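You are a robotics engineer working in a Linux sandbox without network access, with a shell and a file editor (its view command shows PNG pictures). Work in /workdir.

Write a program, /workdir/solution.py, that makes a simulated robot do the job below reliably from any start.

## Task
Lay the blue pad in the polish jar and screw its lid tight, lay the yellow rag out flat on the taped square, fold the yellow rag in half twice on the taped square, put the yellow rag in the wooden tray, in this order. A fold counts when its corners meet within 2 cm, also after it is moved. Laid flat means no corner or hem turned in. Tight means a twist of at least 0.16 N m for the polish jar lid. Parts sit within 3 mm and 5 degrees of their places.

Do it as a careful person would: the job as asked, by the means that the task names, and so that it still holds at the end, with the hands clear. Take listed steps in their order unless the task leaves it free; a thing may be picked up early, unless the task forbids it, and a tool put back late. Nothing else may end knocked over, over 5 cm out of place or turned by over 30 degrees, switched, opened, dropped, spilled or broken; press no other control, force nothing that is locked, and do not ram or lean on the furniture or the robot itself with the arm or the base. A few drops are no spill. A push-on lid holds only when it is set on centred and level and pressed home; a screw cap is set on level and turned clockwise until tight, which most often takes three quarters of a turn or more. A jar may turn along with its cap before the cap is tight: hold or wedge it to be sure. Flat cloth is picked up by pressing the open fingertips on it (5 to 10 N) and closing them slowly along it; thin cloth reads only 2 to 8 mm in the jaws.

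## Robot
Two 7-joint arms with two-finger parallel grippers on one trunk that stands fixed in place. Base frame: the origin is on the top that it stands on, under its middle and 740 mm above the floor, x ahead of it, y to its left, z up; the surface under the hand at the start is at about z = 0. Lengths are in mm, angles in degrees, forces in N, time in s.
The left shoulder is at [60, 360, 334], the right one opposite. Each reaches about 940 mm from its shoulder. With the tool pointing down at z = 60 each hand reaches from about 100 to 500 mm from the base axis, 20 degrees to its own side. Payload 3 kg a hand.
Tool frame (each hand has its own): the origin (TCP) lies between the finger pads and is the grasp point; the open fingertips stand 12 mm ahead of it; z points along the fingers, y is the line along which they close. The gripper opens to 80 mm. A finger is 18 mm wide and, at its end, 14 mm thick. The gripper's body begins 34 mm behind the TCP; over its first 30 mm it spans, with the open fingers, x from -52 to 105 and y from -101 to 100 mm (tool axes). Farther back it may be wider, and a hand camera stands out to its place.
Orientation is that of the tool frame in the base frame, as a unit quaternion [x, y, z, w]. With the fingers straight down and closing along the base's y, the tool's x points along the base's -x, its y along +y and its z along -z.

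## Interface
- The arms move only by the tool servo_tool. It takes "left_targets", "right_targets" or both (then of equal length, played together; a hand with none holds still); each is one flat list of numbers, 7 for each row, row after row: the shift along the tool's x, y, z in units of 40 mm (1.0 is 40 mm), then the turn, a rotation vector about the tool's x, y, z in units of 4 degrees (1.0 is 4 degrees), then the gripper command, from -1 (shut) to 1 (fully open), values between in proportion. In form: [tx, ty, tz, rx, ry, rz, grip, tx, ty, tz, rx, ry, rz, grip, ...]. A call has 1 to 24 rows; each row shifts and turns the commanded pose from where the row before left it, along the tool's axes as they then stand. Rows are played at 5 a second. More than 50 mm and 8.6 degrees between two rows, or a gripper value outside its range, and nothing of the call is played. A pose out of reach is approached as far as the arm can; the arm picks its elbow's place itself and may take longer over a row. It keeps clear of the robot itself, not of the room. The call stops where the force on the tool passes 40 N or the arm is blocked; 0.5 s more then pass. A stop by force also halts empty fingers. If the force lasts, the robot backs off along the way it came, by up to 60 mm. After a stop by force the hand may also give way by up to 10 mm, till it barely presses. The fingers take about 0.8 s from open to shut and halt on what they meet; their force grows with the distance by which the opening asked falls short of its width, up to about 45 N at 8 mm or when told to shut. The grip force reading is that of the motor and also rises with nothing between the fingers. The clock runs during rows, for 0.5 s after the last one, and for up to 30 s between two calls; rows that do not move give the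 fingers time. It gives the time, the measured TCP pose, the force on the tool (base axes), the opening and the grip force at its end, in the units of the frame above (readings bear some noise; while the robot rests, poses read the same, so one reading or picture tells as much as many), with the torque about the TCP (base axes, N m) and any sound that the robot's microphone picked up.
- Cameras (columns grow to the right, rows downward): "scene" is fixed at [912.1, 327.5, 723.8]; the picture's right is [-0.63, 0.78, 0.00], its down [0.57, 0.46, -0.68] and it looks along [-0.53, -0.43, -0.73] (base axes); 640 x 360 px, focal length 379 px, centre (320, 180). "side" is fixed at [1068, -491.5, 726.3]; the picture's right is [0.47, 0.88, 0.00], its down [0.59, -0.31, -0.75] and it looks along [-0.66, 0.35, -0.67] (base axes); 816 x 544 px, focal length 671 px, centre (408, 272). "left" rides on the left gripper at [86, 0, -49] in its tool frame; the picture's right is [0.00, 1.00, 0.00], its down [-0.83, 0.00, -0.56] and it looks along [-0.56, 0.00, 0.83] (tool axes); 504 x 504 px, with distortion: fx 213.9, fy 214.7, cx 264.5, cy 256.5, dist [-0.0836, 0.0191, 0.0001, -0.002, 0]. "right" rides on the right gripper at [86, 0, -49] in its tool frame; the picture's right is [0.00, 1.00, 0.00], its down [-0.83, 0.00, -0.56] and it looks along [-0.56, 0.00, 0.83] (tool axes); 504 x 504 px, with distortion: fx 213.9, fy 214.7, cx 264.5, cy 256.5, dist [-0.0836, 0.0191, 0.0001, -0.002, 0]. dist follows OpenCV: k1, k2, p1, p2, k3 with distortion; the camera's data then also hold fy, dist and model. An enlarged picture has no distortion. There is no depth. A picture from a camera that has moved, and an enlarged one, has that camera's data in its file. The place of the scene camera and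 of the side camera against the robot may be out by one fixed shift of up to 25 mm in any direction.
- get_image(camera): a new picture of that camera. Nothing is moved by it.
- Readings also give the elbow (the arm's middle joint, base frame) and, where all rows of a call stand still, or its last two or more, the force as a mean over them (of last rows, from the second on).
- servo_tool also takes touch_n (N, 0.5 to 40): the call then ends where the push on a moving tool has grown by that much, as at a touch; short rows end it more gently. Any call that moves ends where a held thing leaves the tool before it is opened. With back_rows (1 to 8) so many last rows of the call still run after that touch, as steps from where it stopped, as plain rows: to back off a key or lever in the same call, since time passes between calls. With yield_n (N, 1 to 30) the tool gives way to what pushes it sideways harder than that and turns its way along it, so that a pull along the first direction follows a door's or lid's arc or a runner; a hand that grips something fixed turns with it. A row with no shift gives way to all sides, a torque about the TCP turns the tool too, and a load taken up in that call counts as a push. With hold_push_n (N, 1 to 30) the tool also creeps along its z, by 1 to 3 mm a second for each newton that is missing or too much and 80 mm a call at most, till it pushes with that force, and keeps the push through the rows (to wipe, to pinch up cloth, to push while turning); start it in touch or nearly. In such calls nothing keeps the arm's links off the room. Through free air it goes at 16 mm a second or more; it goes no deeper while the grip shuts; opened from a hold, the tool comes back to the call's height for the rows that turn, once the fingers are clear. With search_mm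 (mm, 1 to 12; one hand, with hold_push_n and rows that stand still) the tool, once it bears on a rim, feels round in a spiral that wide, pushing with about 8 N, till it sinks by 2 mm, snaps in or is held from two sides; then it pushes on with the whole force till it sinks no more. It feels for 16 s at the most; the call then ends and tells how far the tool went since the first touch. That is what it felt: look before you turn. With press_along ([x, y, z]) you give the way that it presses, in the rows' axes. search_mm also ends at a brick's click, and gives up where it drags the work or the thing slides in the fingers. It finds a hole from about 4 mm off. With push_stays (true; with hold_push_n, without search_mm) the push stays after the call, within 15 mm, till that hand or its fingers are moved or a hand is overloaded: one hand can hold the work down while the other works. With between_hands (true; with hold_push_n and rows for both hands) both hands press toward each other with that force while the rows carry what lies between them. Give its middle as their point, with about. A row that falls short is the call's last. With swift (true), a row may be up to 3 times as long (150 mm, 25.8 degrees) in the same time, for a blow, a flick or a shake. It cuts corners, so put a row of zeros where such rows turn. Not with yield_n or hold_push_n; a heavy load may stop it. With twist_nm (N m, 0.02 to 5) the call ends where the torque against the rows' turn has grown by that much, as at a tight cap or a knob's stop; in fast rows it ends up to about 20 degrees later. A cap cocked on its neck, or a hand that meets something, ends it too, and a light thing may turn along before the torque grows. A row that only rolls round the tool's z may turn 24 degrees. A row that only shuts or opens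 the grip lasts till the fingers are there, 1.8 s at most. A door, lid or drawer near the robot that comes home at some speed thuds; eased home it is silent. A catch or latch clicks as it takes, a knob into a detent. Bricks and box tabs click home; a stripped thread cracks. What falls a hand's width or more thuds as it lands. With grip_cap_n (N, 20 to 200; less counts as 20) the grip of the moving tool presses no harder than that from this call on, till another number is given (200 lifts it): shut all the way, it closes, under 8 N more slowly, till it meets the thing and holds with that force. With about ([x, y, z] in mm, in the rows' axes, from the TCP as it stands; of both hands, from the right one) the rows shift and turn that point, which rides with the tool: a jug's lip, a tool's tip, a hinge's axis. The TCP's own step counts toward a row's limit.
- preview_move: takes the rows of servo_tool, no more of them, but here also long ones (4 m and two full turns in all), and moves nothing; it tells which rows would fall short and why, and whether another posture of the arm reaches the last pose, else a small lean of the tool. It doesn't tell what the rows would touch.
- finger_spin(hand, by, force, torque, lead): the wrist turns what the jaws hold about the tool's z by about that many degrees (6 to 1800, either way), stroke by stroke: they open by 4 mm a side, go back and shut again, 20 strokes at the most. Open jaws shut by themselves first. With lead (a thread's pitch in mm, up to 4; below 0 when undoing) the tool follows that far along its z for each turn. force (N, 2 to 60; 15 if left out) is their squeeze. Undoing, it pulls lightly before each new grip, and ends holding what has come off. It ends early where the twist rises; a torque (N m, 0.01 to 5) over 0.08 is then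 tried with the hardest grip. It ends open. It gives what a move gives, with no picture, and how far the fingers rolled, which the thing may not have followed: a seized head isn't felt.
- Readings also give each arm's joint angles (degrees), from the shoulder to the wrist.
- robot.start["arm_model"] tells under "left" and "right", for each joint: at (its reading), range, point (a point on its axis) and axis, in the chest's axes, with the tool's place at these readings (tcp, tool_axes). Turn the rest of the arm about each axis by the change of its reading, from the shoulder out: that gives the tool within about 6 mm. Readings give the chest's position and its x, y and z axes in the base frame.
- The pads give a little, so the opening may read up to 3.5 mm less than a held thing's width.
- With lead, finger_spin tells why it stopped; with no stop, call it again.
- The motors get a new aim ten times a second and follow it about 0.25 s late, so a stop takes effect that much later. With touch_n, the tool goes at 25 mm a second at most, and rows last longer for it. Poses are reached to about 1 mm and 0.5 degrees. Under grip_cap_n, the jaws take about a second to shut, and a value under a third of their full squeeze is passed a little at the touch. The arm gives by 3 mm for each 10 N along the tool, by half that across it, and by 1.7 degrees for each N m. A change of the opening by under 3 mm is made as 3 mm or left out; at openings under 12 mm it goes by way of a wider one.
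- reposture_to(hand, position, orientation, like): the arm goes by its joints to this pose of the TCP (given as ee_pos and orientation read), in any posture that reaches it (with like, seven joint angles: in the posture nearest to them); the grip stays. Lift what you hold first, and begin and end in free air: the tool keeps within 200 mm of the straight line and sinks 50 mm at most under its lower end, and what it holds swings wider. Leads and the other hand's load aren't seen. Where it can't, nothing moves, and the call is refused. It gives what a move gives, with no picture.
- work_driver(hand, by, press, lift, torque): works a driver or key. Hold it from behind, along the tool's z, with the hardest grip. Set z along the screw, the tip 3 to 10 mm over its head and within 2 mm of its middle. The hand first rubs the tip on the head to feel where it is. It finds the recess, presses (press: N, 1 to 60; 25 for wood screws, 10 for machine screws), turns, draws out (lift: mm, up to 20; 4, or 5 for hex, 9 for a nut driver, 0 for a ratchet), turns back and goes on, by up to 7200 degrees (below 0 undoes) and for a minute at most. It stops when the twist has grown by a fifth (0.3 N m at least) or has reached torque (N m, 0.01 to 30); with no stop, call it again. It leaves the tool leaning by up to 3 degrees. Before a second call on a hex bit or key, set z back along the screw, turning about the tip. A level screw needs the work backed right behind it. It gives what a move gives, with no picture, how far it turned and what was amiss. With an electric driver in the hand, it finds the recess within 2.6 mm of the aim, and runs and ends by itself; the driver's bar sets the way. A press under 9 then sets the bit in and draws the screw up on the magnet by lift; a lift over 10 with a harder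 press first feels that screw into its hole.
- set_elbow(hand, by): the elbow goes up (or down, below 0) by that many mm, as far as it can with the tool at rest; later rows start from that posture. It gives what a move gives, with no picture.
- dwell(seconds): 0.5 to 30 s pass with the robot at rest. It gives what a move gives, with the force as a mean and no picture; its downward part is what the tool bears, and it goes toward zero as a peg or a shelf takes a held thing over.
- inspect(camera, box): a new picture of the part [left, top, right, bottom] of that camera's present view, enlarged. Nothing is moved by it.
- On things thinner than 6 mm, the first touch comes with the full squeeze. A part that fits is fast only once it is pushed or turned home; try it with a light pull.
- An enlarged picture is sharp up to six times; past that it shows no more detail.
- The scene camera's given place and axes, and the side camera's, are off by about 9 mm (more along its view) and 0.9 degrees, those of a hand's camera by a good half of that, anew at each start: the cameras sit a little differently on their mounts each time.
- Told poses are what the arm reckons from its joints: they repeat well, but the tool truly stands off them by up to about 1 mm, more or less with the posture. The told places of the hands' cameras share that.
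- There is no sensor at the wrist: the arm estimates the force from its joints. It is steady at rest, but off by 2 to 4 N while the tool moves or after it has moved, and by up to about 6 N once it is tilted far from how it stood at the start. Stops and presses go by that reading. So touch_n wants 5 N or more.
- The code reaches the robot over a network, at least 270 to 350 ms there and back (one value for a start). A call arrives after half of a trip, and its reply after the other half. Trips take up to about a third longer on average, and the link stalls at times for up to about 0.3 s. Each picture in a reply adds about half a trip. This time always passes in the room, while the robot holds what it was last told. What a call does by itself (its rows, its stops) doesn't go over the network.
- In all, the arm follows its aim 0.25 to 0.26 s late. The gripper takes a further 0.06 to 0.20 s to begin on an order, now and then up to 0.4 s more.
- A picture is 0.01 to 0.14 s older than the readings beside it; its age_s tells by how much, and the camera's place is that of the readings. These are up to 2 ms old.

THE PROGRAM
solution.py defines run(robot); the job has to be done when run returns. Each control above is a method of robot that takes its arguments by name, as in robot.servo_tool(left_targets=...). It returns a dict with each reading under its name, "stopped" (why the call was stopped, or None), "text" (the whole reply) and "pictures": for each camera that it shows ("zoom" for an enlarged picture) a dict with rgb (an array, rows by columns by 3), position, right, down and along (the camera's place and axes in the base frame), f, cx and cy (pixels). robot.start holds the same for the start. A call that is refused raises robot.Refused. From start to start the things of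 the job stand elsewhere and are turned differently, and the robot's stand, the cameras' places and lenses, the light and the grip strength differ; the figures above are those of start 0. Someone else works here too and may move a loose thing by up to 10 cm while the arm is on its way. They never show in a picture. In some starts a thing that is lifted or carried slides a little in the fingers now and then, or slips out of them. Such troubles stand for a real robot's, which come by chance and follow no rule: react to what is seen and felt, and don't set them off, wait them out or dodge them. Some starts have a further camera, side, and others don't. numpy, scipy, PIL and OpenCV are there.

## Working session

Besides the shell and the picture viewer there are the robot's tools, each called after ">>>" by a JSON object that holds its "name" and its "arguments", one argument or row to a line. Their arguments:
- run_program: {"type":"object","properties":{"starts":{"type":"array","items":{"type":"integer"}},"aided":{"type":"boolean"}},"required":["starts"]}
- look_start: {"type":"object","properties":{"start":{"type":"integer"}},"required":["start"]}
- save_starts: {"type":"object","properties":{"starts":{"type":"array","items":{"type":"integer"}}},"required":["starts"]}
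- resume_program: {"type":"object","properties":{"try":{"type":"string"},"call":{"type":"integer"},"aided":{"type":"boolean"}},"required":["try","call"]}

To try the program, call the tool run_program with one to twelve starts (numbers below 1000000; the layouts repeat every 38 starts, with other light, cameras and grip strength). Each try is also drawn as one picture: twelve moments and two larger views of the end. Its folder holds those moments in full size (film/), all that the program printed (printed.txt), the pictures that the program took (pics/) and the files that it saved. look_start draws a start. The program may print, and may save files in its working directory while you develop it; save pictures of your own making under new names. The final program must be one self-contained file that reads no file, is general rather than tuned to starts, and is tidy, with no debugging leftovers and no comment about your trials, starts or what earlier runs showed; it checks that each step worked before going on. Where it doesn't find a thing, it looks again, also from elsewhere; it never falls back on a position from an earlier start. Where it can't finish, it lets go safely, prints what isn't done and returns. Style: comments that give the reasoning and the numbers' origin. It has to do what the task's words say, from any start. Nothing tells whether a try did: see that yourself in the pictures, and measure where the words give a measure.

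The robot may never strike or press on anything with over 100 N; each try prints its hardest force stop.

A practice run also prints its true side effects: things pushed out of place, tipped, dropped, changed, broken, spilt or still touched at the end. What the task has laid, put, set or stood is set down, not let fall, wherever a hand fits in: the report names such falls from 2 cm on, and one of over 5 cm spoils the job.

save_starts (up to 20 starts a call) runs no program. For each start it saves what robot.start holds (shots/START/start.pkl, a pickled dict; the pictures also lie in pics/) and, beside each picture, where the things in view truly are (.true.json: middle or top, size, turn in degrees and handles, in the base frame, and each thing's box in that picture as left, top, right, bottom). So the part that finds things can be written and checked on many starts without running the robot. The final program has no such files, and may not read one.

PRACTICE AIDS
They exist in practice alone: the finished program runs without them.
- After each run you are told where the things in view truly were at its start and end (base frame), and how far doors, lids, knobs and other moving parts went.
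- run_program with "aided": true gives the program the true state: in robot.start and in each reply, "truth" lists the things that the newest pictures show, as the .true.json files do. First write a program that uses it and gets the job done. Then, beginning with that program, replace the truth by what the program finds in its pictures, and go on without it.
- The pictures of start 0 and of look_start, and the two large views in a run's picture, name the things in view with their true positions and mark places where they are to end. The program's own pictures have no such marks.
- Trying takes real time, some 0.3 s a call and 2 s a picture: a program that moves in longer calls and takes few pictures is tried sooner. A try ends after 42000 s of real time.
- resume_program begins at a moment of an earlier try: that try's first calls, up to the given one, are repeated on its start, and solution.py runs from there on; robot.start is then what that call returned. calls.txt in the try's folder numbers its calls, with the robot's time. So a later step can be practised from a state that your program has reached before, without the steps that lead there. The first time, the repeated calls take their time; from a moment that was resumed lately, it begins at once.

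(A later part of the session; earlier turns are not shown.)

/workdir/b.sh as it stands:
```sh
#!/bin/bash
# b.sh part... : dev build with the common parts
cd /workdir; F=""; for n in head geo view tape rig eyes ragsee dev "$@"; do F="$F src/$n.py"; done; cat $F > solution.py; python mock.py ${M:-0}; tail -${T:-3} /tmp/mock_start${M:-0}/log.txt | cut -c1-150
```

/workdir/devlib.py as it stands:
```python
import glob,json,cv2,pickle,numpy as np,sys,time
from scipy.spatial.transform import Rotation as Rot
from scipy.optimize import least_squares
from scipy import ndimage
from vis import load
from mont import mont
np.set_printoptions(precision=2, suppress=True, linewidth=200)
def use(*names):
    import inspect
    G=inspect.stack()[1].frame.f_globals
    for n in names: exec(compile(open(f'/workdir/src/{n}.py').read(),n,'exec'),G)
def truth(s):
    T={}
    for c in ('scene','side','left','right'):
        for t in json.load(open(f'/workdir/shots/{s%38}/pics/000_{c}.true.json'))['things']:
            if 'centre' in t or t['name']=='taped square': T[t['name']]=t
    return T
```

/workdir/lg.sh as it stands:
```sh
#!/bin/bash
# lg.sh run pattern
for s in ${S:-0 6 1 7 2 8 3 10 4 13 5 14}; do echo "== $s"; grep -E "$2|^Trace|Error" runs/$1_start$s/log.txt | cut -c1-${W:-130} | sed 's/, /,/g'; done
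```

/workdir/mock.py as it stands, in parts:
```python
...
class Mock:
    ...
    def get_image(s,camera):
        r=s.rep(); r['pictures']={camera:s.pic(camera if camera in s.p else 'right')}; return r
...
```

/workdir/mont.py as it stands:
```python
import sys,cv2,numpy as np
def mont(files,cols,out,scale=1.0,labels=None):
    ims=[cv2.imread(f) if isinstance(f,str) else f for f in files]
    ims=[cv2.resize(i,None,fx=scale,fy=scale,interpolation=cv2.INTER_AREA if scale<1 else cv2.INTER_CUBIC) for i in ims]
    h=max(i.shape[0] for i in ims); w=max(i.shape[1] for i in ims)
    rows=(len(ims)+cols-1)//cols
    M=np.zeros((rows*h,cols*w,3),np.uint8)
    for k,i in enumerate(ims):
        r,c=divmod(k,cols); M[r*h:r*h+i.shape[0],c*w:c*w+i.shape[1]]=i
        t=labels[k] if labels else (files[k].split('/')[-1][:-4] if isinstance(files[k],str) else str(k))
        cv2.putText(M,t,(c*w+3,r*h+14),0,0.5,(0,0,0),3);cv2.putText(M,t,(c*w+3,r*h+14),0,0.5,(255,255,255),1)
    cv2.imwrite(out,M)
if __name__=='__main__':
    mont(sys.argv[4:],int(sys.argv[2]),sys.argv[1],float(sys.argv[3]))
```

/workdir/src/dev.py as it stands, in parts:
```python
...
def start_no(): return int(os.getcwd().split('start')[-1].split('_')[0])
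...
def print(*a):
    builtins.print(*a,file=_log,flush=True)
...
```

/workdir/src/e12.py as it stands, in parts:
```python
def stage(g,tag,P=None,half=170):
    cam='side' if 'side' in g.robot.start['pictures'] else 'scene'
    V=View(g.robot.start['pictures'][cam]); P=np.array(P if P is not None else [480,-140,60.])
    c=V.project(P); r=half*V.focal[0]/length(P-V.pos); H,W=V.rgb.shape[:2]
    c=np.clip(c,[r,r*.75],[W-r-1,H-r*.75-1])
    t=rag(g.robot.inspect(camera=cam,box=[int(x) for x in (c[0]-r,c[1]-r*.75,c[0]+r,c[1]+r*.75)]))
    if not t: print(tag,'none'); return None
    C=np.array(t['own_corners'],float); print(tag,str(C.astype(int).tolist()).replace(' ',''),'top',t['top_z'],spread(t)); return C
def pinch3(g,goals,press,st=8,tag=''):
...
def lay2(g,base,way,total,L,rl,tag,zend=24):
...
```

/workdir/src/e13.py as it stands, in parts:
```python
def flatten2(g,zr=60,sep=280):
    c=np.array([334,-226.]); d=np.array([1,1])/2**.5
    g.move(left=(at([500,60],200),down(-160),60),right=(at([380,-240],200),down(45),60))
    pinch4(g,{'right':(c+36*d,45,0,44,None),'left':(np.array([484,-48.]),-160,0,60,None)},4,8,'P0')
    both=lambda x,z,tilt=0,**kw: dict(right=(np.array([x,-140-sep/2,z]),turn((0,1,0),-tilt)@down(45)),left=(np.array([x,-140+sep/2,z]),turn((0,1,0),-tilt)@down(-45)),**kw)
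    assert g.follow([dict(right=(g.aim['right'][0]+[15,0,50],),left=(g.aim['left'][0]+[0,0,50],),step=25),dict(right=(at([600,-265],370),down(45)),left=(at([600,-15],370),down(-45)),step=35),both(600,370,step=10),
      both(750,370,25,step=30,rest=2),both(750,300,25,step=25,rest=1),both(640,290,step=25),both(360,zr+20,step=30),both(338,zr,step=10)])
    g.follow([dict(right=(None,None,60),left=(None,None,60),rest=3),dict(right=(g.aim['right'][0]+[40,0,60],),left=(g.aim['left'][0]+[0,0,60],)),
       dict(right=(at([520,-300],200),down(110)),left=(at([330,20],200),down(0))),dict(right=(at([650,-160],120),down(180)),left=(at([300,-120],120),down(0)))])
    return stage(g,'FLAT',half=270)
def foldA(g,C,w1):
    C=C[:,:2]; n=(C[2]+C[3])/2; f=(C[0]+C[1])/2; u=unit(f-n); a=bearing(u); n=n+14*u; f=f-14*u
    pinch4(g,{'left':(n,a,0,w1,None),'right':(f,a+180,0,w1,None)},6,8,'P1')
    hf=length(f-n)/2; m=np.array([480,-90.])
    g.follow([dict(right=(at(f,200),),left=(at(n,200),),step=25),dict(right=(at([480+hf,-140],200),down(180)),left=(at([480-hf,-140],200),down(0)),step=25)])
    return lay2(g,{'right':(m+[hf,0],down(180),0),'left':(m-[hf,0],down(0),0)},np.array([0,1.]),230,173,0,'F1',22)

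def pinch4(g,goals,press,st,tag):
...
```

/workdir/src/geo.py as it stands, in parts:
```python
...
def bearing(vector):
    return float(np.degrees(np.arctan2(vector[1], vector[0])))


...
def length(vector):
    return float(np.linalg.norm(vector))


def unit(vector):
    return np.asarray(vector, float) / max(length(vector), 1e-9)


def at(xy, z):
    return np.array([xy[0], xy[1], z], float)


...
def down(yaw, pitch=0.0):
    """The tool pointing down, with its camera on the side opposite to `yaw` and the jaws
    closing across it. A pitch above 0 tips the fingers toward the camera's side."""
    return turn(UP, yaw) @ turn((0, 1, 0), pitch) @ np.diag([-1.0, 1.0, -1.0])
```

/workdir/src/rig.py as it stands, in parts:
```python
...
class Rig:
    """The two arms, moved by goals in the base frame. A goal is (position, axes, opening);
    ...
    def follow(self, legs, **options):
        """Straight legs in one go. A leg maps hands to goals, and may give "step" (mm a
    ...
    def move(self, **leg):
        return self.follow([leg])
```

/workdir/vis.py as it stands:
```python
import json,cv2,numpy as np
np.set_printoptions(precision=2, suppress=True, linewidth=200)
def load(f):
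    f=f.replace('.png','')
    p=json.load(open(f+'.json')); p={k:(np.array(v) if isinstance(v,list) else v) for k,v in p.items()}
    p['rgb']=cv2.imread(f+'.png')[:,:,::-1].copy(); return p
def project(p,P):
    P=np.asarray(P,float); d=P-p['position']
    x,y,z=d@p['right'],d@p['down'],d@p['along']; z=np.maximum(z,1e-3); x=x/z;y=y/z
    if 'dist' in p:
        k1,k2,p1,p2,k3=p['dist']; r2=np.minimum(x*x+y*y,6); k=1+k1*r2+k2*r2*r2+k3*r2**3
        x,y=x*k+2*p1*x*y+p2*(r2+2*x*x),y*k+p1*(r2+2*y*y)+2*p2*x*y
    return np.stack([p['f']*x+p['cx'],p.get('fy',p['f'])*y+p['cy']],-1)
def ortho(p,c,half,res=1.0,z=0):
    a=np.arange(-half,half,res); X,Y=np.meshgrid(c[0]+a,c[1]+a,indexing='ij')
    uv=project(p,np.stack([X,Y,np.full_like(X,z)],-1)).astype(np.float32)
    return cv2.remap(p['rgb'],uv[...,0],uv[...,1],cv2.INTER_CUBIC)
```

View /tmp/a.png

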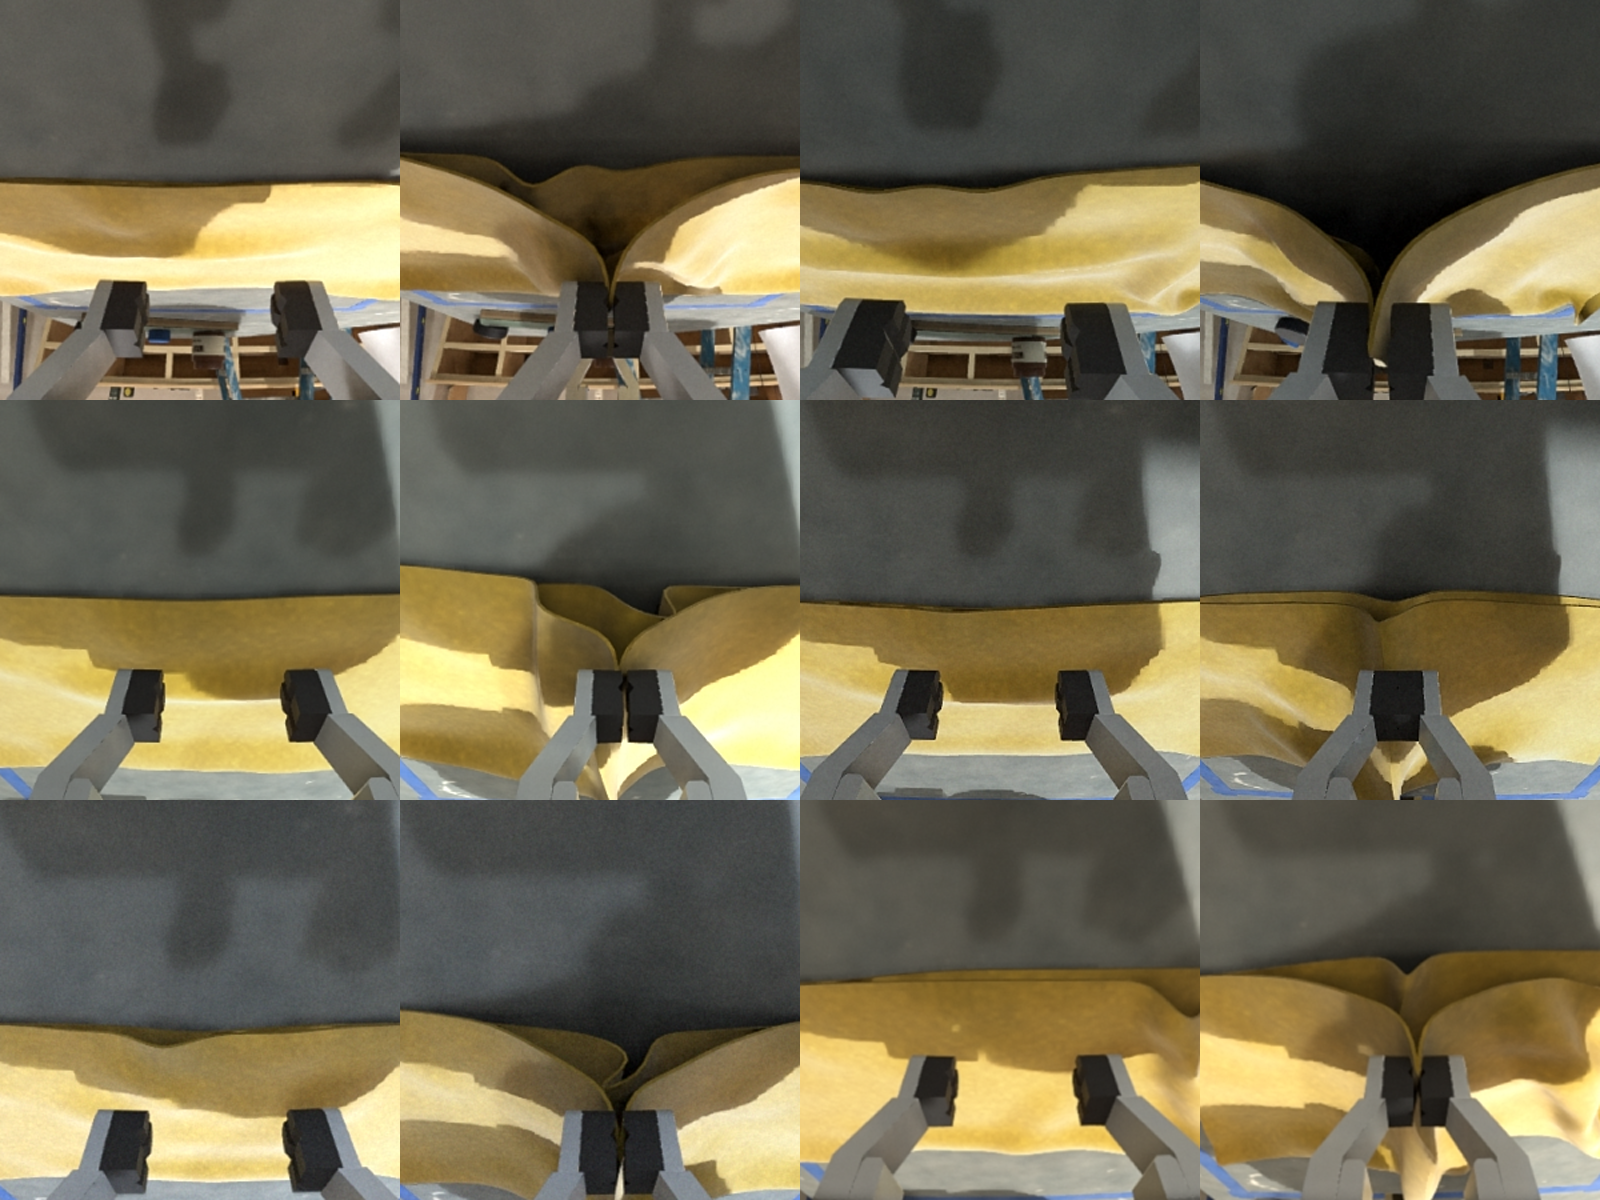

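```bash
cd /workdir && sed -i "s/pinch4(g,{'right':(c+36\*d,45,0,44,None),'left':(np.array(\[484,-48.\]),-160,0,60,None)},4,8,'P0')/pinch4(g,{'right':(c+25*d,45,0,60,None),'left':(np.array([484,-48.]),-160,0,60,None)},3.5,8,'P0')/" src/e13.py && grep -n "P0" src/e13.py && cat > src/m16.py <<'E'
def main(robot):
    g=Rig(robot); s=start_no()
    k=[0,1,2,3,4,5,6,7,8,10,13,14].index(s); wc=(42,80)[k%2]; h=(35,65,100)[k//2%3]; wh=(44,76)[k//6]; press=4
    print('VAR wc',wc,'h',h,'wh',wh)
    C=foldA(g,flatten2(g),40)[:,:2]
    if max(length(C[0]-C[1]),length(C[2]-C[3]))>40: return
    u=unit(C[0]+C[1]-C[2]-C[3]); v=np.array([-u[1],u[0]]); a=bearing(v); mid=C.mean(0); bot=(C[1]+C[2])/2
    cre=bot+v*160; hem=bot+v*16
    g.follow([dict(right=(at(hem-v*30,120),down(a),wh),left=(at(cre+v*20,120),down(a+180),wc))]); g.move(right=(at(hem,60),))
    robot.get_image(camera='left')
    P=pinch4(g,{'left':(cre,a+180,0,wc,None)},5,4,'PC')
    q=length(cre-hem); pl=P['left'][0]-at(v*(q-np.sqrt(q*q-h*h)),0)*0
    back=q-np.sqrt(q*q-h*h); hem=hem+v*back
    g.follow([dict(left=(pl+[0,0,h],),right=(at(hem,60),),step=12,rest=1)]); robot.get_image(camera='right')
    P.update(pinch3(g,{'right':(hem,a,0,wh,None)},press,4,'PH')); stage(g,'P2',at(hem,20),230)
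    pr=P['right'][0]; dz=(wh-wc)/2
    g.follow([dict(right=(pr+at(-v*back*.8,40),),left=(pl+[0,0,max(h,40)],),step=12,rest=1)]); robot.get_image(camera='right')
    hf=q/2; m=np.array([570,-110.])
    g.follow([dict(right=(pr+at(-v*back,190-dz),),left=(pl+[0,0,190],),step=25),dict(right=(at([440,-110-hf],215-dz),down(90)),left=(at([440,-110+hf],215),down(-90)),step=25)])
    dzr=max(-dz,0); dzl=max(dz,0)
    lay2(g,{'right':(m-[0,hf],down(90),dzr),'left':(m+[0,hf],down(-90),dzl)},np.array([1.,0]),260,175+(80-max(wc,wh))/2,0,'F2',26)
    g.move(right=(at([400,-260],120),down(45,10),80),left=(at([500,100],200),)); robot.get_image(camera='right')
E
./b.sh e10 e12 e13 m16
```

```text
4:    pinch4(g,{'right':(c+25*d,45,0,60,None),'left':(np.array([484,-48.]),-160,0,60,None)},3.5,8,'P0')
mock ok 46 calls 87 s
 lay 82 l z27.0 F0 w3 g1.0 r z26.0 F0 w3 g1.0  
F2 laid [[660,-200,1],[660,-195,1],[300,-195,1],[300,-200,1]] top 62.0 [5, 5, 360, 360, 360, 360]
F2 free [[660,-200,1],[660,-195,1],[300,-195,1],[300,-200,1]] top 62.0 [5, 5, 360, 360, 360, 360]
```

>>> {"name": "run_program", "arguments": {
  "starts": [0,1,2,3,4,5,6,7,8,10,13,14],
  "aided": true
}}

```text
start 0: the program ran to its end; ended at 106 s after 33 calls; force stops 1, the hardest at 40 N; side effects: none; picture: runs/024_start0/film.png
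truly, at the start (base frame, mm): polish jar middle [467.0, 188.0, 38.0], turned 161.0 degrees; blue polish pad middle [542.0, 163.0, 20.0], turned 161.0 degrees; polish jar lid middle [649.0, 168.0, 16.0], turned 90.0 degrees; yellow rag middle [472.0, -135.0, 19.0], its own corners [[579.0, -167.0, 1.0], [546.0, -86.0, 1.0], [496.0, -42.0, 24.0], [334.0, -226.0, 2.0]], 29% lying open; taped square top [480.0, -140.0, 0.0], turned 90.0 degrees; wooden tray top [545.0, -499.0, 6.0], turned 83.0 degrees; polish board middle [542.0, 163.0, 6.0], turned 161.0 degrees; wooden tray middle [545.0, -499.0, 20.0], turned 83.0 degrees
truly, at the end (base frame, mm): polish jar middle [467.0, 188.0, 38.0], turned 161.0 degrees; blue polish pad middle [542.0, 163.0, 20.0], turned 161.0 degrees; polish jar lid middle [649.0, 168.0, 16.0], turned 90.0 degrees; yellow rag middle [566.0, -187.0, 11.0], its own corners [[733.0, -206.0, 1.0], [694.0, -223.0, 1.0], [532.0, -44.0, 1.0], [415.0, -314.0, 2.0]], 45% lying open; taped square top [480.0, -140.0, 0.0], turned 90.0 degrees; wooden tray top [545.0, -499.0, 6.0], turned 83.0 degrees; polish board middle [542.0, 163.0, 6.0], turned 161.0 degrees; wooden tray middle [545.0, -499.0, 20.0], turned 83.0 degrees

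start 1: the program ran to its end; ended at 131 s after 48 calls; force stops 1, the hardest at 40 N; side effects: none; picture: runs/024_start1/film.png
truly, at the start (base frame, mm): polish jar middle [427.0, 193.0, 38.0], turned 164.0 degrees; blue polish pad middle [635.0, 179.0, 15.0], turned 50.0 degrees; polish jar lid middle [605.0, 108.0, 15.0], turned 114.0 degrees; yellow rag middle [472.0, -135.0, 19.0], its own corners [[579.0, -167.0, 1.0], [546.0, -86.0, 1.0], [496.0, -42.0, 24.0], [334.0, -226.0, 2.0]], 29% lying open; taped square top [480.0, -140.0, 0.0], turned 90.0 degrees; wooden tray top [479.0, -508.0, 6.0], turned 102.0 degrees; polish board middle [504.0, 171.0, 6.0], turned 164.0 degrees; wooden tray middle [479.0, -508.0, 20.0], turned 102.0 degrees
truly, at the end (base frame, mm): polish jar middle [427.0, 193.0, 38.0], turned 164.0 degrees; blue polish pad middle [635.0, 179.0, 15.0], turned 50.0 degrees; polish jar lid middle [605.0, 108.0, 15.0], turned 114.0 degrees; yellow rag middle [509.0, -127.0, 4.0], its own corners [[428.0, -216.0, 1.0], [426.0, -209.0, 3.0], [416.0, -198.0, 3.0], [420.0, -198.0, 13.0]], 27% lying open; taped square top [480.0, -140.0, 0.0], turned 90.0 degrees; wooden tray top [479.0, -508.0, 6.0], turned 102.0 degrees; polish board middle [504.0, 171.0, 6.0], turned 164.0 degrees; wooden tray middle [479.0, -508.0, 20.0], turned 102.0 degrees

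start 2: the program ran to its end; ended at 132 s after 50 calls; force stops 0; side effects: none; picture: runs/024_start2/film.png
truly, at the start (base frame, mm): polish jar middle [461.0, 175.0, 38.0], turned 174.0 degrees; blue polish pad middle [541.0, 166.0, 20.0], turned 174.0 degrees; polish jar lid middle [622.0, 178.0, 19.0], turned -51.0 degrees; yellow rag middle [472.0, -135.0, 19.0], its own corners [[579.0, -167.0, 1.0], [546.0, -86.0, 1.0], [496.0, -42.0, 24.0], [334.0, -226.0, 2.0]], 29% lying open; taped square top [480.0, -140.0, 0.0], turned 90.0 degrees; wooden tray top [473.0, -491.0, 6.0], turned 90.0 degrees; polish board middle [541.0, 166.0, 6.0], turned 174.0 degrees; wooden tray middle [473.0, -491.0, 20.0], turned 90.0 degrees
truly, at the end (base frame, mm): polish jar middle [461.0, 175.0, 38.0], turned 174.0 degrees; blue polish pad middle [541.0, 166.0, 20.0], turned 174.0 degrees; polish jar lid middle [622.0, 178.0, 19.0], turned -51.0 degrees; yellow rag middle [504.0, -127.0, 5.0], its own corners [[410.0, -211.0, 1.0], [406.0, -199.0, 2.0], [403.0, -182.0, 3.0], [449.0, -207.0, 7.0]], 27% lying open; taped square top [480.0, -140.0, 0.0], turned 90.0 degrees; wooden tray top [473.0, -491.0, 6.0], turned 90.0 degrees; polish board middle [541.0, 166.0, 6.0], turned 174.0 degrees; wooden tray middle [473.0, -491.0, 20.0], turned 90.0 degrees

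start 3: the program ran to its end; ended at 124 s after 46 calls; force stops 0; side effects: none; picture: runs/024_start3/film.png
truly, at the start (base frame, mm): polish jar middle [451.0, 167.0, 38.0], turned 174.0 degrees; blue polish pad middle [530.0, 159.0, 20.0], turned 174.0 degrees; polish jar lid middle [632.0, 188.0, 16.0], turned -35.0 degrees; yellow rag middle [472.0, -135.0, 19.0], its own corners [[579.0, -167.0, 1.0], [546.0, -86.0, 1.0], [496.0, -42.0, 24.0], [334.0, -226.0, 2.0]], 29% lying open; taped square top [480.0, -140.0, 0.0], turned 90.0 degrees; wooden tray top [524.0, -503.0, 6.0], turned 92.0 degrees; polish board middle [530.0, 159.0, 6.0], turned 174.0 degrees; wooden tray middle [524.0, -503.0, 20.0], turned 92.0 degrees
truly, at the end (base frame, mm): polish jar middle [451.0, 167.0, 38.0], turned 174.0 degrees; blue polish pad middle [530.0, 159.0, 20.0], turned 174.0 degrees; polish jar lid middle [632.0, 188.0, 16.0], turned -35.0 degrees; yellow rag middle [525.0, -131.0, 7.0], its own corners [[467.0, -242.0, 1.0], [448.0, -209.0, 1.0], [435.0, -212.0, 1.0], [467.0, -218.0, 8.0]], 27% lying open; taped square top [480.0, -140.0, 0.0], turned 90.0 degrees; wooden tray top [524.0, -503.0, 6.0], turned 92.0 degrees; polish board middle [530.0, 159.0, 6.0], turned 174.0 degrees; wooden tray middle [524.0, -503.0, 20.0], turned 92.0 degrees

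start 4: the program ran to its end; ended at 159 s after 58 calls; force stops 1, the hardest at 40 N; side effects: none; picture: runs/024_start4/film.png
truly, at the start (base frame, mm): polish jar middle [424.0, 187.0, 38.0], turned 173.0 degrees; blue polish pad middle [504.0, 177.0, 20.0], turned 173.0 degrees; polish jar lid middle [605.0, 199.0, 17.0], turned -16.0 degrees; yellow rag middle [472.0, -135.0, 19.0], its own corners [[579.0, -167.0, 1.0], [546.0, -86.0, 1.0], [496.0, -42.0, 24.0], [334.0, -226.0, 2.0]], 29% lying open; taped square top [480.0, -140.0, 0.0], turned 90.0 degrees; wooden tray top [534.0, -507.0, 6.0], turned 85.0 degrees; polish board middle [504.0, 177.0, 6.0], turned 173.0 degrees; wooden tray middle [534.0, -507.0, 20.0], turned 85.0 degrees
truly, at the end (base frame, mm): polish jar middle [424.0, 187.0, 38.0], turned 173.0 degrees; blue polish pad middle [504.0, 177.0, 20.0], turned 173.0 degrees; polish jar lid middle [605.0, 199.0, 17.0], turned -16.0 degrees; yellow rag middle [503.0, -130.0, 7.0], its own corners [[419.0, -176.0, 1.0], [411.0, -165.0, 1.0], [417.0, -246.0, 4.0], [435.0, -242.0, 5.0]], 30% lying open; taped square top [480.0, -140.0, 0.0], turned 90.0 degrees; wooden tray top [534.0, -507.0, 6.0], turned 85.0 degrees; polish board middle [504.0, 177.0, 6.0], turned 173.0 degrees; wooden tray middle [534.0, -507.0, 20.0], turned 85.0 degrees

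start 5: the program ran to its end; ended at 140 s after 47 calls; force stops 0; side effects: none; picture: runs/024_start5/film.png
truly, at the start (base frame, mm): polish jar middle [460.0, 180.0, 38.0], turned 164.0 degrees; blue polish pad middle [537.0, 157.0, 20.0], turned 164.0 degrees; polish jar lid middle [650.0, 158.0, 15.0], turned -65.0 degrees; yellow rag middle [472.0, -135.0, 19.0], its own corners [[579.0, -167.0, 1.0], [546.0, -86.0, 1.0], [496.0, -42.0, 24.0], [334.0, -226.0, 2.0]], 29% lying open; taped square top [480.0, -140.0, 0.0], turned 90.0 degrees; wooden tray top [474.0, -490.0, 6.0], turned 93.0 degrees; polish board middle [537.0, 157.0, 6.0], turned 164.0 degrees; wooden tray middle [474.0, -490.0, 20.0], turned 93.0 degrees
truly, at the end (base frame, mm): polish jar middle [460.0, 180.0, 38.0], turned 164.0 degrees; blue polish pad middle [537.0, 157.0, 20.0], turned 164.0 degrees; polish jar lid middle [650.0, 158.0, 15.0], turned -65.0 degrees; yellow rag middle [540.0, -146.0, 10.0], its own corners [[485.0, -248.0, 1.0], [477.0, -240.0, 3.0], [456.0, -222.0, 3.0], [472.0, -222.0, 7.0]], 25% lying open; taped square top [480.0, -140.0, 0.0], turned 90.0 degrees; wooden tray top [474.0, -490.0, 6.0], turned 93.0 degrees; polish board middle [537.0, 157.0, 6.0], turned 164.0 degrees; wooden tray middle [474.0, -490.0, 20.0], turned 93.0 degrees

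start 6: the program ran to its end; ended at 132 s after 46 calls; force stops 0; side effects: none; picture: runs/024_start6/film.png
truly, at the start (base frame, mm): polish jar middle [465.0, 148.0, 38.0], turned -163.0 degrees; blue polish pad middle [541.0, 171.0, 20.0], turned -163.0 degrees; polish jar lid middle [646.0, 196.0, 19.0], turned 62.0 degrees; yellow rag middle [472.0, -135.0, 19.0], its own corners [[579.0, -167.0, 1.0], [546.0, -86.0, 1.0], [496.0, -42.0, 24.0], [334.0, -226.0, 2.0]], 29% lying open; taped square top [480.0, -140.0, 0.0], turned 90.0 degrees; wooden tray top [526.0, -499.0, 6.0], turned 98.0 degrees; polish board middle [541.0, 171.0, 6.0], turned -163.0 degrees; wooden tray middle [526.0, -499.0, 20.0], turned 98.0 degrees
truly, at the end (base frame, mm): polish jar middle [465.0, 148.0, 38.0], turned -163.0 degrees; blue polish pad middle [541.0, 171.0, 20.0], turned -163.0 degrees; polish jar lid middle [646.0, 196.0, 19.0], turned 62.0 degrees; yellow rag middle [507.0, -123.0, 7.0], its own corners [[436.0, -200.0, 1.0], [432.0, -202.0, 3.0], [401.0, -193.0, 1.0], [419.0, -209.0, 3.0]], 27% lying open; taped square top [480.0, -140.0, 0.0], turned 90.0 degrees; wooden tray top [526.0, -499.0, 6.0], turned 98.0 degrees; polish board middle [541.0, 171.0, 6.0], turned -163.0 degrees; wooden tray middle [526.0, -499.0, 20.0], turned 98.0 degrees

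start 7: the program ran to its end; ended at 122 s after 46 calls; force stops 0; side effects: none; picture: runs/024_start7/film.png
truly, at the start (base frame, mm): polish jar middle [433.0, 179.0, 38.0], turned 180.0 degrees; blue polish pad middle [513.0, 178.0, 20.0], turned 180.0 degrees; polish jar lid middle [633.0, 178.0, 18.0], turned -163.0 degrees; yellow rag middle [472.0, -135.0, 19.0], its own corners [[579.0, -167.0, 1.0], [546.0, -86.0, 1.0], [496.0, -42.0, 24.0], [334.0, -226.0, 2.0]], 29% lying open; taped square top [480.0, -140.0, 0.0], turned 90.0 degrees; wooden tray top [570.0, -493.0, 6.0], turned 87.0 degrees; polish board middle [513.0, 178.0, 6.0], turned 180.0 degrees; wooden tray middle [570.0, -493.0, 20.0], turned 87.0 degrees
truly, at the end (base frame, mm): polish jar middle [433.0, 179.0, 38.0], turned 180.0 degrees; blue polish pad middle [513.0, 178.0, 20.0], turned 180.0 degrees; polish jar lid middle [633.0, 178.0, 18.0], turned -163.0 degrees; yellow rag middle [521.0, -128.0, 5.0], its own corners [[437.0, -202.0, 1.0], [432.0, -198.0, 1.0], [425.0, -205.0, 1.0], [443.0, -214.0, 8.0]], 25% lying open; taped square top [480.0, -140.0, 0.0], turned 90.0 degrees; wooden tray top [570.0, -493.0, 6.0], turned 87.0 degrees; polish board middle [513.0, 178.0, 6.0], turned 180.0 degrees; wooden tray middle [570.0, -493.0, 20.0], turned 87.0 degrees

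start 8: the program ran to its end; ended at 137 s after 54 calls; force stops 0; side effects: none; picture: runs/024_start8/film.png
truly, at the start (base frame, mm): polish jar middle [427.0, 191.0, 38.0], turned 173.0 degrees; blue polish pad middle [506.0, 181.0, 20.0], turned 173.0 degrees; polish jar lid middle [618.0, 124.0, 14.0], turned 142.0 degrees; yellow rag middle [472.0, -135.0, 19.0], its own corners [[579.0, -167.0, 1.0], [546.0, -86.0, 1.0], [496.0, -42.0, 24.0], [334.0, -226.0, 2.0]], 29% lying open; taped square top [480.0, -140.0, 0.0], turned 90.0 degrees; wooden tray top [561.0, -490.0, 6.0], turned 86.0 degrees; polish board middle [506.0, 181.0, 6.0], turned 173.0 degrees; wooden tray middle [561.0, -490.0, 20.0], turned 86.0 degrees
truly, at the end (base frame, mm): polish jar middle [427.0, 191.0, 38.0], turned 173.0 degrees; blue polish pad middle [506.0, 181.0, 20.0], turned 173.0 degrees; polish jar lid middle [618.0, 124.0, 14.0], turned 142.0 degrees; yellow rag middle [525.0, -116.0, 6.0], its own corners [[430.0, -191.0, 1.0], [451.0, -222.0, 1.0], [424.0, -165.0, 8.0], [462.0, -187.0, 10.0]], 29% lying open; taped square top [480.0, -140.0, 0.0], turned 90.0 degrees; wooden tray top [561.0, -490.0, 6.0], turned 86.0 degrees; polish board middle [506.0, 181.0, 6.0], turned 173.0 degrees; wooden tray middle [561.0, -490.0, 20.0], turned 86.0 degrees

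start 10: the program ran to its end; ended at 124 s after 46 calls; force stops 0; side effects: none; picture: runs/024_start10/film.png
truly, at the start (base frame, mm): polish jar middle [503.0, 168.0, 38.0], turned -175.0 degrees; blue polish pad middle [583.0, 175.0, 20.0], turned -175.0 degrees; polish jar lid middle [662.0, 182.0, 19.0], turned -175.0 degrees; yellow rag middle [472.0, -135.0, 19.0], its own corners [[579.0, -167.0, 1.0], [546.0, -86.0, 1.0], [496.0, -42.0, 24.0], [334.0, -226.0, 2.0]], 29% lying open; taped square top [480.0, -140.0, 0.0], turned 90.0 degrees; wooden tray top [567.0, -492.0, 6.0], turned 91.0 degrees; polish board middle [583.0, 175.0, 6.0], turned -175.0 degrees; wooden tray middle [567.0, -492.0, 20.0], turned 91.0 degrees
truly, at the end (base frame, mm): polish jar middle [503.0, 168.0, 38.0], turned -175.0 degrees; blue polish pad middle [583.0, 175.0, 20.0], turned -175.0 degrees; polish jar lid middle [662.0, 182.0, 19.0], turned -175.0 degrees; yellow rag middle [514.0, -137.0, 5.0], its own corners [[448.0, -238.0, 1.0], [419.0, -220.0, 1.0], [439.0, -220.0, 3.0], [461.0, -228.0, 4.0]], 27% lying open; taped square top [480.0, -140.0, 0.0], turned 90.0 degrees; wooden tray top [567.0, -492.0, 6.0], turned 91.0 degrees; polish board middle [583.0, 175.0, 6.0], turned -175.0 degrees; wooden tray middle [567.0, -492.0, 20.0], turned 91.0 degrees

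start 13: the program ran to its end; ended at 136 s after 54 calls; force stops 0; side effects: none; picture: runs/024_start13/film.png
truly, at the start (base frame, mm): polish jar middle [629.0, 94.0, 33.0], turned 82.0 degrees; blue polish pad middle [534.0, 183.0, 20.0], turned 163.0 degrees; polish jar lid middle [662.0, 181.0, 14.0], turned -101.0 degrees; yellow rag middle [472.0, -135.0, 19.0], its own corners [[579.0, -167.0, 1.0], [546.0, -86.0, 1.0], [496.0, -42.0, 24.0], [334.0, -226.0, 2.0]], 29% lying open; taped square top [480.0, -140.0, 0.0], turned 90.0 degrees; wooden tray top [498.0, -505.0, 6.0], turned 80.0 degrees; polish board middle [534.0, 183.0, 6.0], turned 163.0 degrees; wooden tray middle [498.0, -505.0, 20.0], turned 80.0 degrees
truly, at the end (base frame, mm): polish jar middle [629.0, 94.0, 33.0], turned 82.0 degrees; blue polish pad middle [534.0, 183.0, 20.0], turned 163.0 degrees; polish jar lid middle [662.0, 181.0, 14.0], turned -101.0 degrees; yellow rag middle [519.0, -105.0, 8.0], its own corners [[467.0, -218.0, 1.0], [478.0, -214.0, 3.0], [394.0, -126.0, 1.0], [390.0, -117.0, 2.0]], 30% lying open; taped square top [480.0, -140.0, 0.0], turned 90.0 degrees; wooden tray top [498.0, -505.0, 6.0], turned 80.0 degrees; polish board middle [534.0, 183.0, 6.0], turned 163.0 degrees; wooden tray middle [498.0, -505.0, 20.0], turned 80.0 degrees

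start 14: the program ran to its end; ended at 132 s after 49 calls; force stops 1, the hardest at 40 N; side effects: none; picture: runs/024_start14/film.png
truly, at the start (base frame, mm): polish jar middle [446.0, 176.0, 38.0], turned 172.0 degrees; blue polish pad middle [526.0, 166.0, 20.0], turned 172.0 degrees; polish jar lid middle [610.0, 171.0, 19.0], turned 82.0 degrees; yellow rag middle [472.0, -135.0, 19.0], its own corners [[579.0, -167.0, 1.0], [546.0, -86.0, 1.0], [496.0, -42.0, 24.0], [334.0, -226.0, 2.0]], 29% lying open; taped square top [480.0, -140.0, 0.0], turned 90.0 degrees; wooden tray top [477.0, -493.0, 6.0], turned 93.0 degrees; polish board middle [526.0, 166.0, 6.0], turned 172.0 degrees; wooden tray middle [477.0, -493.0, 20.0], turned 93.0 degrees
truly, at the end (base frame, mm): polish jar middle [446.0, 176.0, 38.0], turned 172.0 degrees; blue polish pad middle [526.0, 166.0, 20.0], turned 172.0 degrees; polish jar lid middle [610.0, 171.0, 19.0], turned 82.0 degrees; yellow rag middle [517.0, -153.0, 20.0], its own corners [[491.0, -198.0, 1.0], [475.0, -207.0, 3.0], [446.0, -187.0, 1.0], [476.0, -196.0, 5.0]], 15% lying open; taped square top [480.0, -140.0, 0.0], turned 90.0 degrees; wooden tray top [477.0, -493.0, 6.0], turned 93.0 degrees; polish board middle [526.0, 166.0, 6.0], turned 172.0 degrees; wooden tray middle [477.0, -493.0, 20.0], turned 93.0 degrees
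```

```bash
cd /workdir && S="0 1 2 3 4 5 6 7 8 10 13 14" ./lg.sh 024 "VAR|FLAT|F1 free|F2 free|PH held"; python -c "
from devlib import *
ims=[];L=[]
for s in (1,2,3,4,5,6,7,8,10,13,14):
    r=sorted(glob.glob(f'runs/024_start{s}/pics/*_right.png'))
    for f in r[1:3]: ims.append(cv2.imread(f)[130:400,110:410]);L.append(str(s))
mont(ims,6,'/tmp/a.png',1.0,L)
"
```

```text
== 0
VAR wc 42 h 35 wh 44
FLAT [[645,-328,1],[652,3,1],[296,-2,17],[282,-291,1]] top 32.0 [331,290,365,356,478,473]
F1 free [[733,-206,1],[694,-223,1],[532,-44,1],[415,-314,2]] top 55.0 [43,294,336,241,258,293]
== 1
VAR wc 80 h 35 wh 44
FLAT [[669,-308,1],[650,24,1],[282,8,1],[301,-320,7]] top 8.0 [333,329,368,368,500,490]
F1 free [[673,-240,3],[666,-234,1],[294,-239,1],[296,-242,5]] top 11.0 [9,5,377,372,379,370]
   PH held r w8.8
F2 free [[428,-216,1],[426,-209,3],[416,-198,3],[420,-198,13]] top 19.0 [8,11,23,15,22,16]
== 2
VAR wc 42 h 65 wh 44
FLAT [[670,-307,1],[650,24,1],[288,14,13],[296,-309,4]] top 13.0 [332,323,374,362,499,486]
F1 free [[674,-240,2],[666,-232,1],[292,-235,1],[297,-241,2]] top 15.0 [11,8,377,374,382,369]
   PH held r w5.5
F2 free [[410,-211,1],[406,-199,2],[403,-182,3],[449,-207,7]] top 22.0 [13,53,40,17,30,44]
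== 3
VAR wc 80 h 65 wh 44
FLAT [[669,-321,1],[673,11,1],[302,22,10],[295,-305,5]] top 10.0 [332,327,374,371,502,493]
F1 free [[672,-240,2],[667,-233,1],[293,-238,1],[295,-241,4]] top 12.0 [9,5,377,374,379,372]
   PH held r w6.3
F2 free [[467,-242,1],[448,-209,1],[435,-212,1],[467,-218,8]] top 34.0 [38,33,25,13,44,22]
== 4
VAR wc 42 h 100 wh 44
FLAT [[643,-341,1],[660,-9,1],[305,21,7],[277,-293,1]] top 20.0 [332,315,369,356,495,477]
F1 free [[682,-240,3],[672,-233,1],[299,-235,4],[306,-238,3]] top 17.0 [12,8,376,373,383,366]
   PH held r w3.7
F2 free [[419,-176,1],[411,-165,1],[417,-246,4],[435,-242,5]] top 34.0 [14,18,68,81,70,81]
== 5
VAR wc 80 h 100 wh 44
FLAT [[663,-311,1],[660,19,1],[291,15,7],[292,-310,5]] top 9.0 [330,325,371,369,495,494]
F1 free [[673,-238,2],[667,-230,1],[296,-235,1],[296,-241,5]] top 13.0 [10,7,377,371,377,371]
   PH held r w7.0
F2 free [[485,-248,1],[477,-240,3],[456,-222,3],[472,-222,7]] top 41.0 [11,16,30,28,39,19]
== 6
VAR wc 42 h 35 wh 76
FLAT [[668,-316,1],[671,14,1],[299,20,1],[295,-307,3]] top 9.0 [330,327,373,372,499,494]
F1 free [[673,-239,2],[667,-232,1],[295,-234,1],[296,-238,4]] top 15.0 [9,5,377,372,378,371]
   PH held r w5.0
F2 free [[436,-200,1],[432,-202,3],[401,-193,1],[419,-209,3]] top 31.0 [5,24,19,32,36,15]
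== 7
VAR wc 80 h 35 wh 76
FLAT [[667,-304,1],[652,26,1],[293,19,1],[294,-308,4]] top 16.0 [330,327,373,359,494,490]
F1 free [[672,-241,2],[666,-234,1],[294,-236,1],[295,-242,5]] top 11.0 [9,7,377,372,378,371]
   PH held r w4.8
F2 free [[437,-202,1],[432,-198,1],[425,-205,1],[443,-214,8]] top 27.0 [6,21,15,10,12,21]
== 8
VAR wc 42 h 65 wh 76
FLAT [[668,-293,1],[604,20,1],[294,12,3],[301,-310,13]] top 25.0 [319,322,368,310,483,448]
F1 free [[686,-221,1],[662,-250,1],[292,-233,1],[311,-242,5]] top 18.0 [38,21,376,370,394,351]
   PH held r w4.7
F2 free [[430,-191,1],[451,-222,1],[424,-165,8],[462,-187,10]] top 40.0 [37,44,33,63,28,38]
== 10
VAR wc 80 h 65 wh 76
FLAT [[668,-314,1],[660,19,1],[295,17,2],[297,-308,2]] top 9.0 [333,325,371,365,499,489]
F1 free [[673,-239,2],[666,-232,1],[294,-235,1],[296,-240,1]] top 14.0 [10,5,377,372,379,370]
   PH held r w7.1
F2 free [[448,-238,1],[419,-220,1],[439,-220,3],[461,-228,4]] top 36.0 [34,23,17,20,20,43]
== 13
VAR wc 42 h 100 wh 76
FLAT [[667,-304,1],[649,27,1],[285,19,7],[294,-309,5]] top 10.0 [331,328,373,364,500,489]
F1 free [[674,-240,2],[666,-232,1],[293,-236,1],[297,-242,3]] top 15.0 [11,7,377,373,381,369]
   PH held r w4.7
F2 free [[467,-218,1],[478,-214,3],[394,-126,1],[390,-117,2]] top 42.0 [12,10,127,122,117,131]
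== 14
VAR wc 80 h 100 wh 76
FLAT [[666,-316,1],[655,16,1],[312,12,20],[292,-305,2]] top 23.0 [332,318,374,344,483,485]
F1 free [[674,-239,2],[667,-232,1],[295,-238,1],[297,-240,3]] top 13.0 [10,3,377,372,379,370]
   PH held r w4.4
F2 free [[491,-198,1],[475,-207,3],[446,-187,1],[476,-196,5]] top 67.0 [18,32,16,35,46,11]
```

View /tmp/a.png

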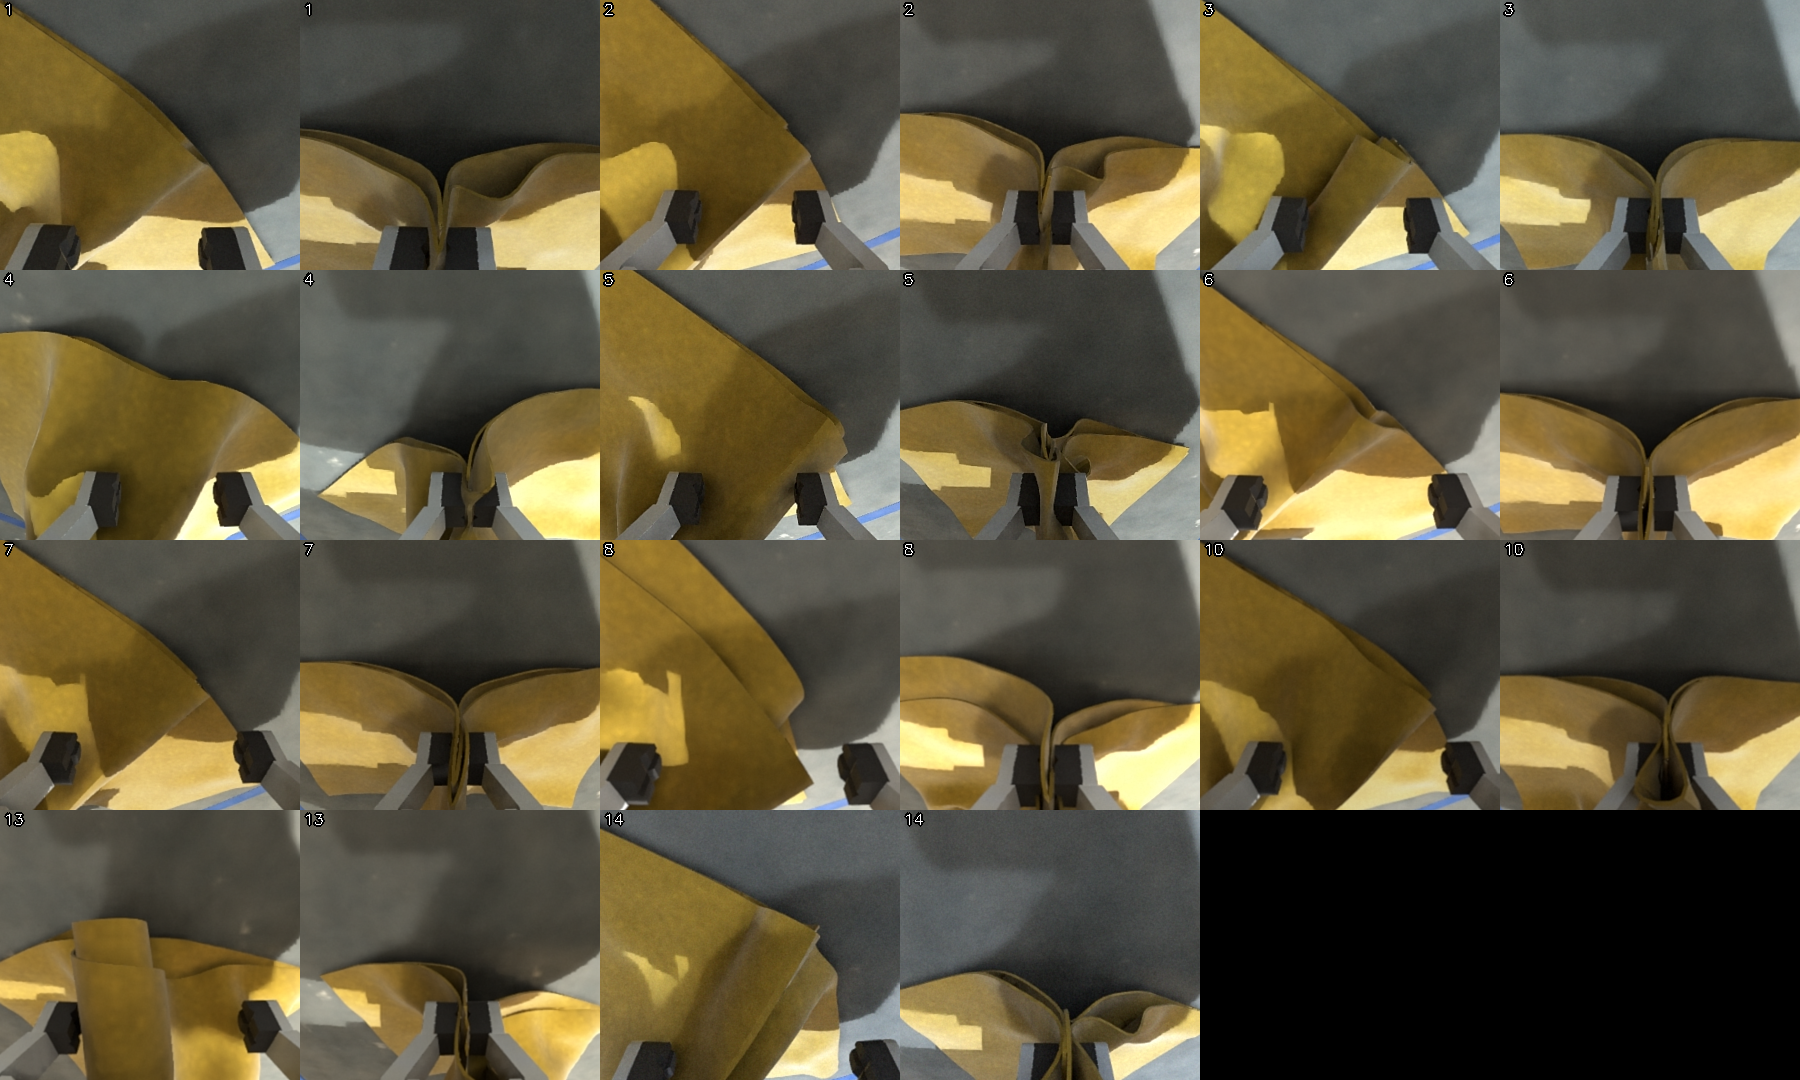

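```bash
cd /workdir && cat runs/024_start1/calls.txt | cut -c1-220 | tail -22; cat runs/024_start0/log.txt | cut -c1-150; python - <<'E'
import json
print(json.load(open('/workdir/shots/0/pics/000_scene.true.json'))['things'][3])
E
```

```text
27 77.2 s get_image
28 80.4 s servo_tool
29 82.8 s servo_tool
30 95.8 s servo_tool
31 97.2 s servo_tool
32 98.8 s servo_tool
33 99.2 s get_image
34 102.2 s servo_tool
35 104.6 s servo_tool
36 108.4 s servo_tool
37 108.7 s inspect
38 110.7 s servo_tool
39 111.0 s get_image
40 114.0 s servo_tool
41 115.8 s servo_tool
42 116.1 s inspect
43 120.2 s servo_tool
44 120.6 s inspect
45 127.8 s servo_tool
46 128.2 s inspect
47 130.6 s servo_tool
48 130.9 s get_image
VAR wc 42 h 35 wh 44
   P0 down r z-0.2 F2.7 l z-0.5 F4.1
   STOP 18 l z15.0 F0.8 w3.6 g9.1 r z14.0 F7.9 w2.8 g6.8 row 7 (right hand): the force on the to 
   P0 down r z1.2 F0.0 l z0.2 F2.0
   P0 held r w2.8 l w3.6
FLAT [[645,-328,1],[652,3,1],[296,-2,17],[282,-291,1]] top 32.0 [331, 290, 365, 356, 478, 473]
   P1 down l z-1.6 F2.5 r z0.3 F0.2
   P1 held l w0.0 r w0.0
   P1 down l z-1.5 F5.9 r z0.0 F2.6
   P1 held l w0.0 r w2.4
   P1 down l z-1.7 F7.8
   P1 held l w0.0
F1 hang [[672,-203,38],[653,-213,34],[468,-4,1],[423,-313,1]] top 198.0 [22, 312, 275, 281, 287, 253]
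 lay 97 l z21.5 F-0.1 w0.0 g34.9 r z24.9 F1.4 w2.4 g45.1  
F1 laid [[730,-205,1],[691,-221,1],[532,-44,1],[415,-314,2]] top 57.0 [42, 294, 333, 238, 255, 291]
F1 free [[733,-206,1],[694,-223,1],[532,-44,1],[415,-314,2]] top 55.0 [43, 294, 336, 241, 258, 293]
{'name': 'yellow rag', 'centre': [472.0, -135.0, 19.0], 'corners': [[549.0, -74.0, 19.0], [348.0, -94.0, 1.0], [334.0, -226.0, 2.0], [575.0, -198.0, 15.0]], 'top_z': 62.0, 'own_corners': [[579.0, -167.0, 1.0], [546.0, -86.0, 1.0], [496.0, -42.0, 24.0], [334.0, -226.0, 2.0]], 'lies_open': 0.29, 'box': [240, 143, 330, 212]}
```

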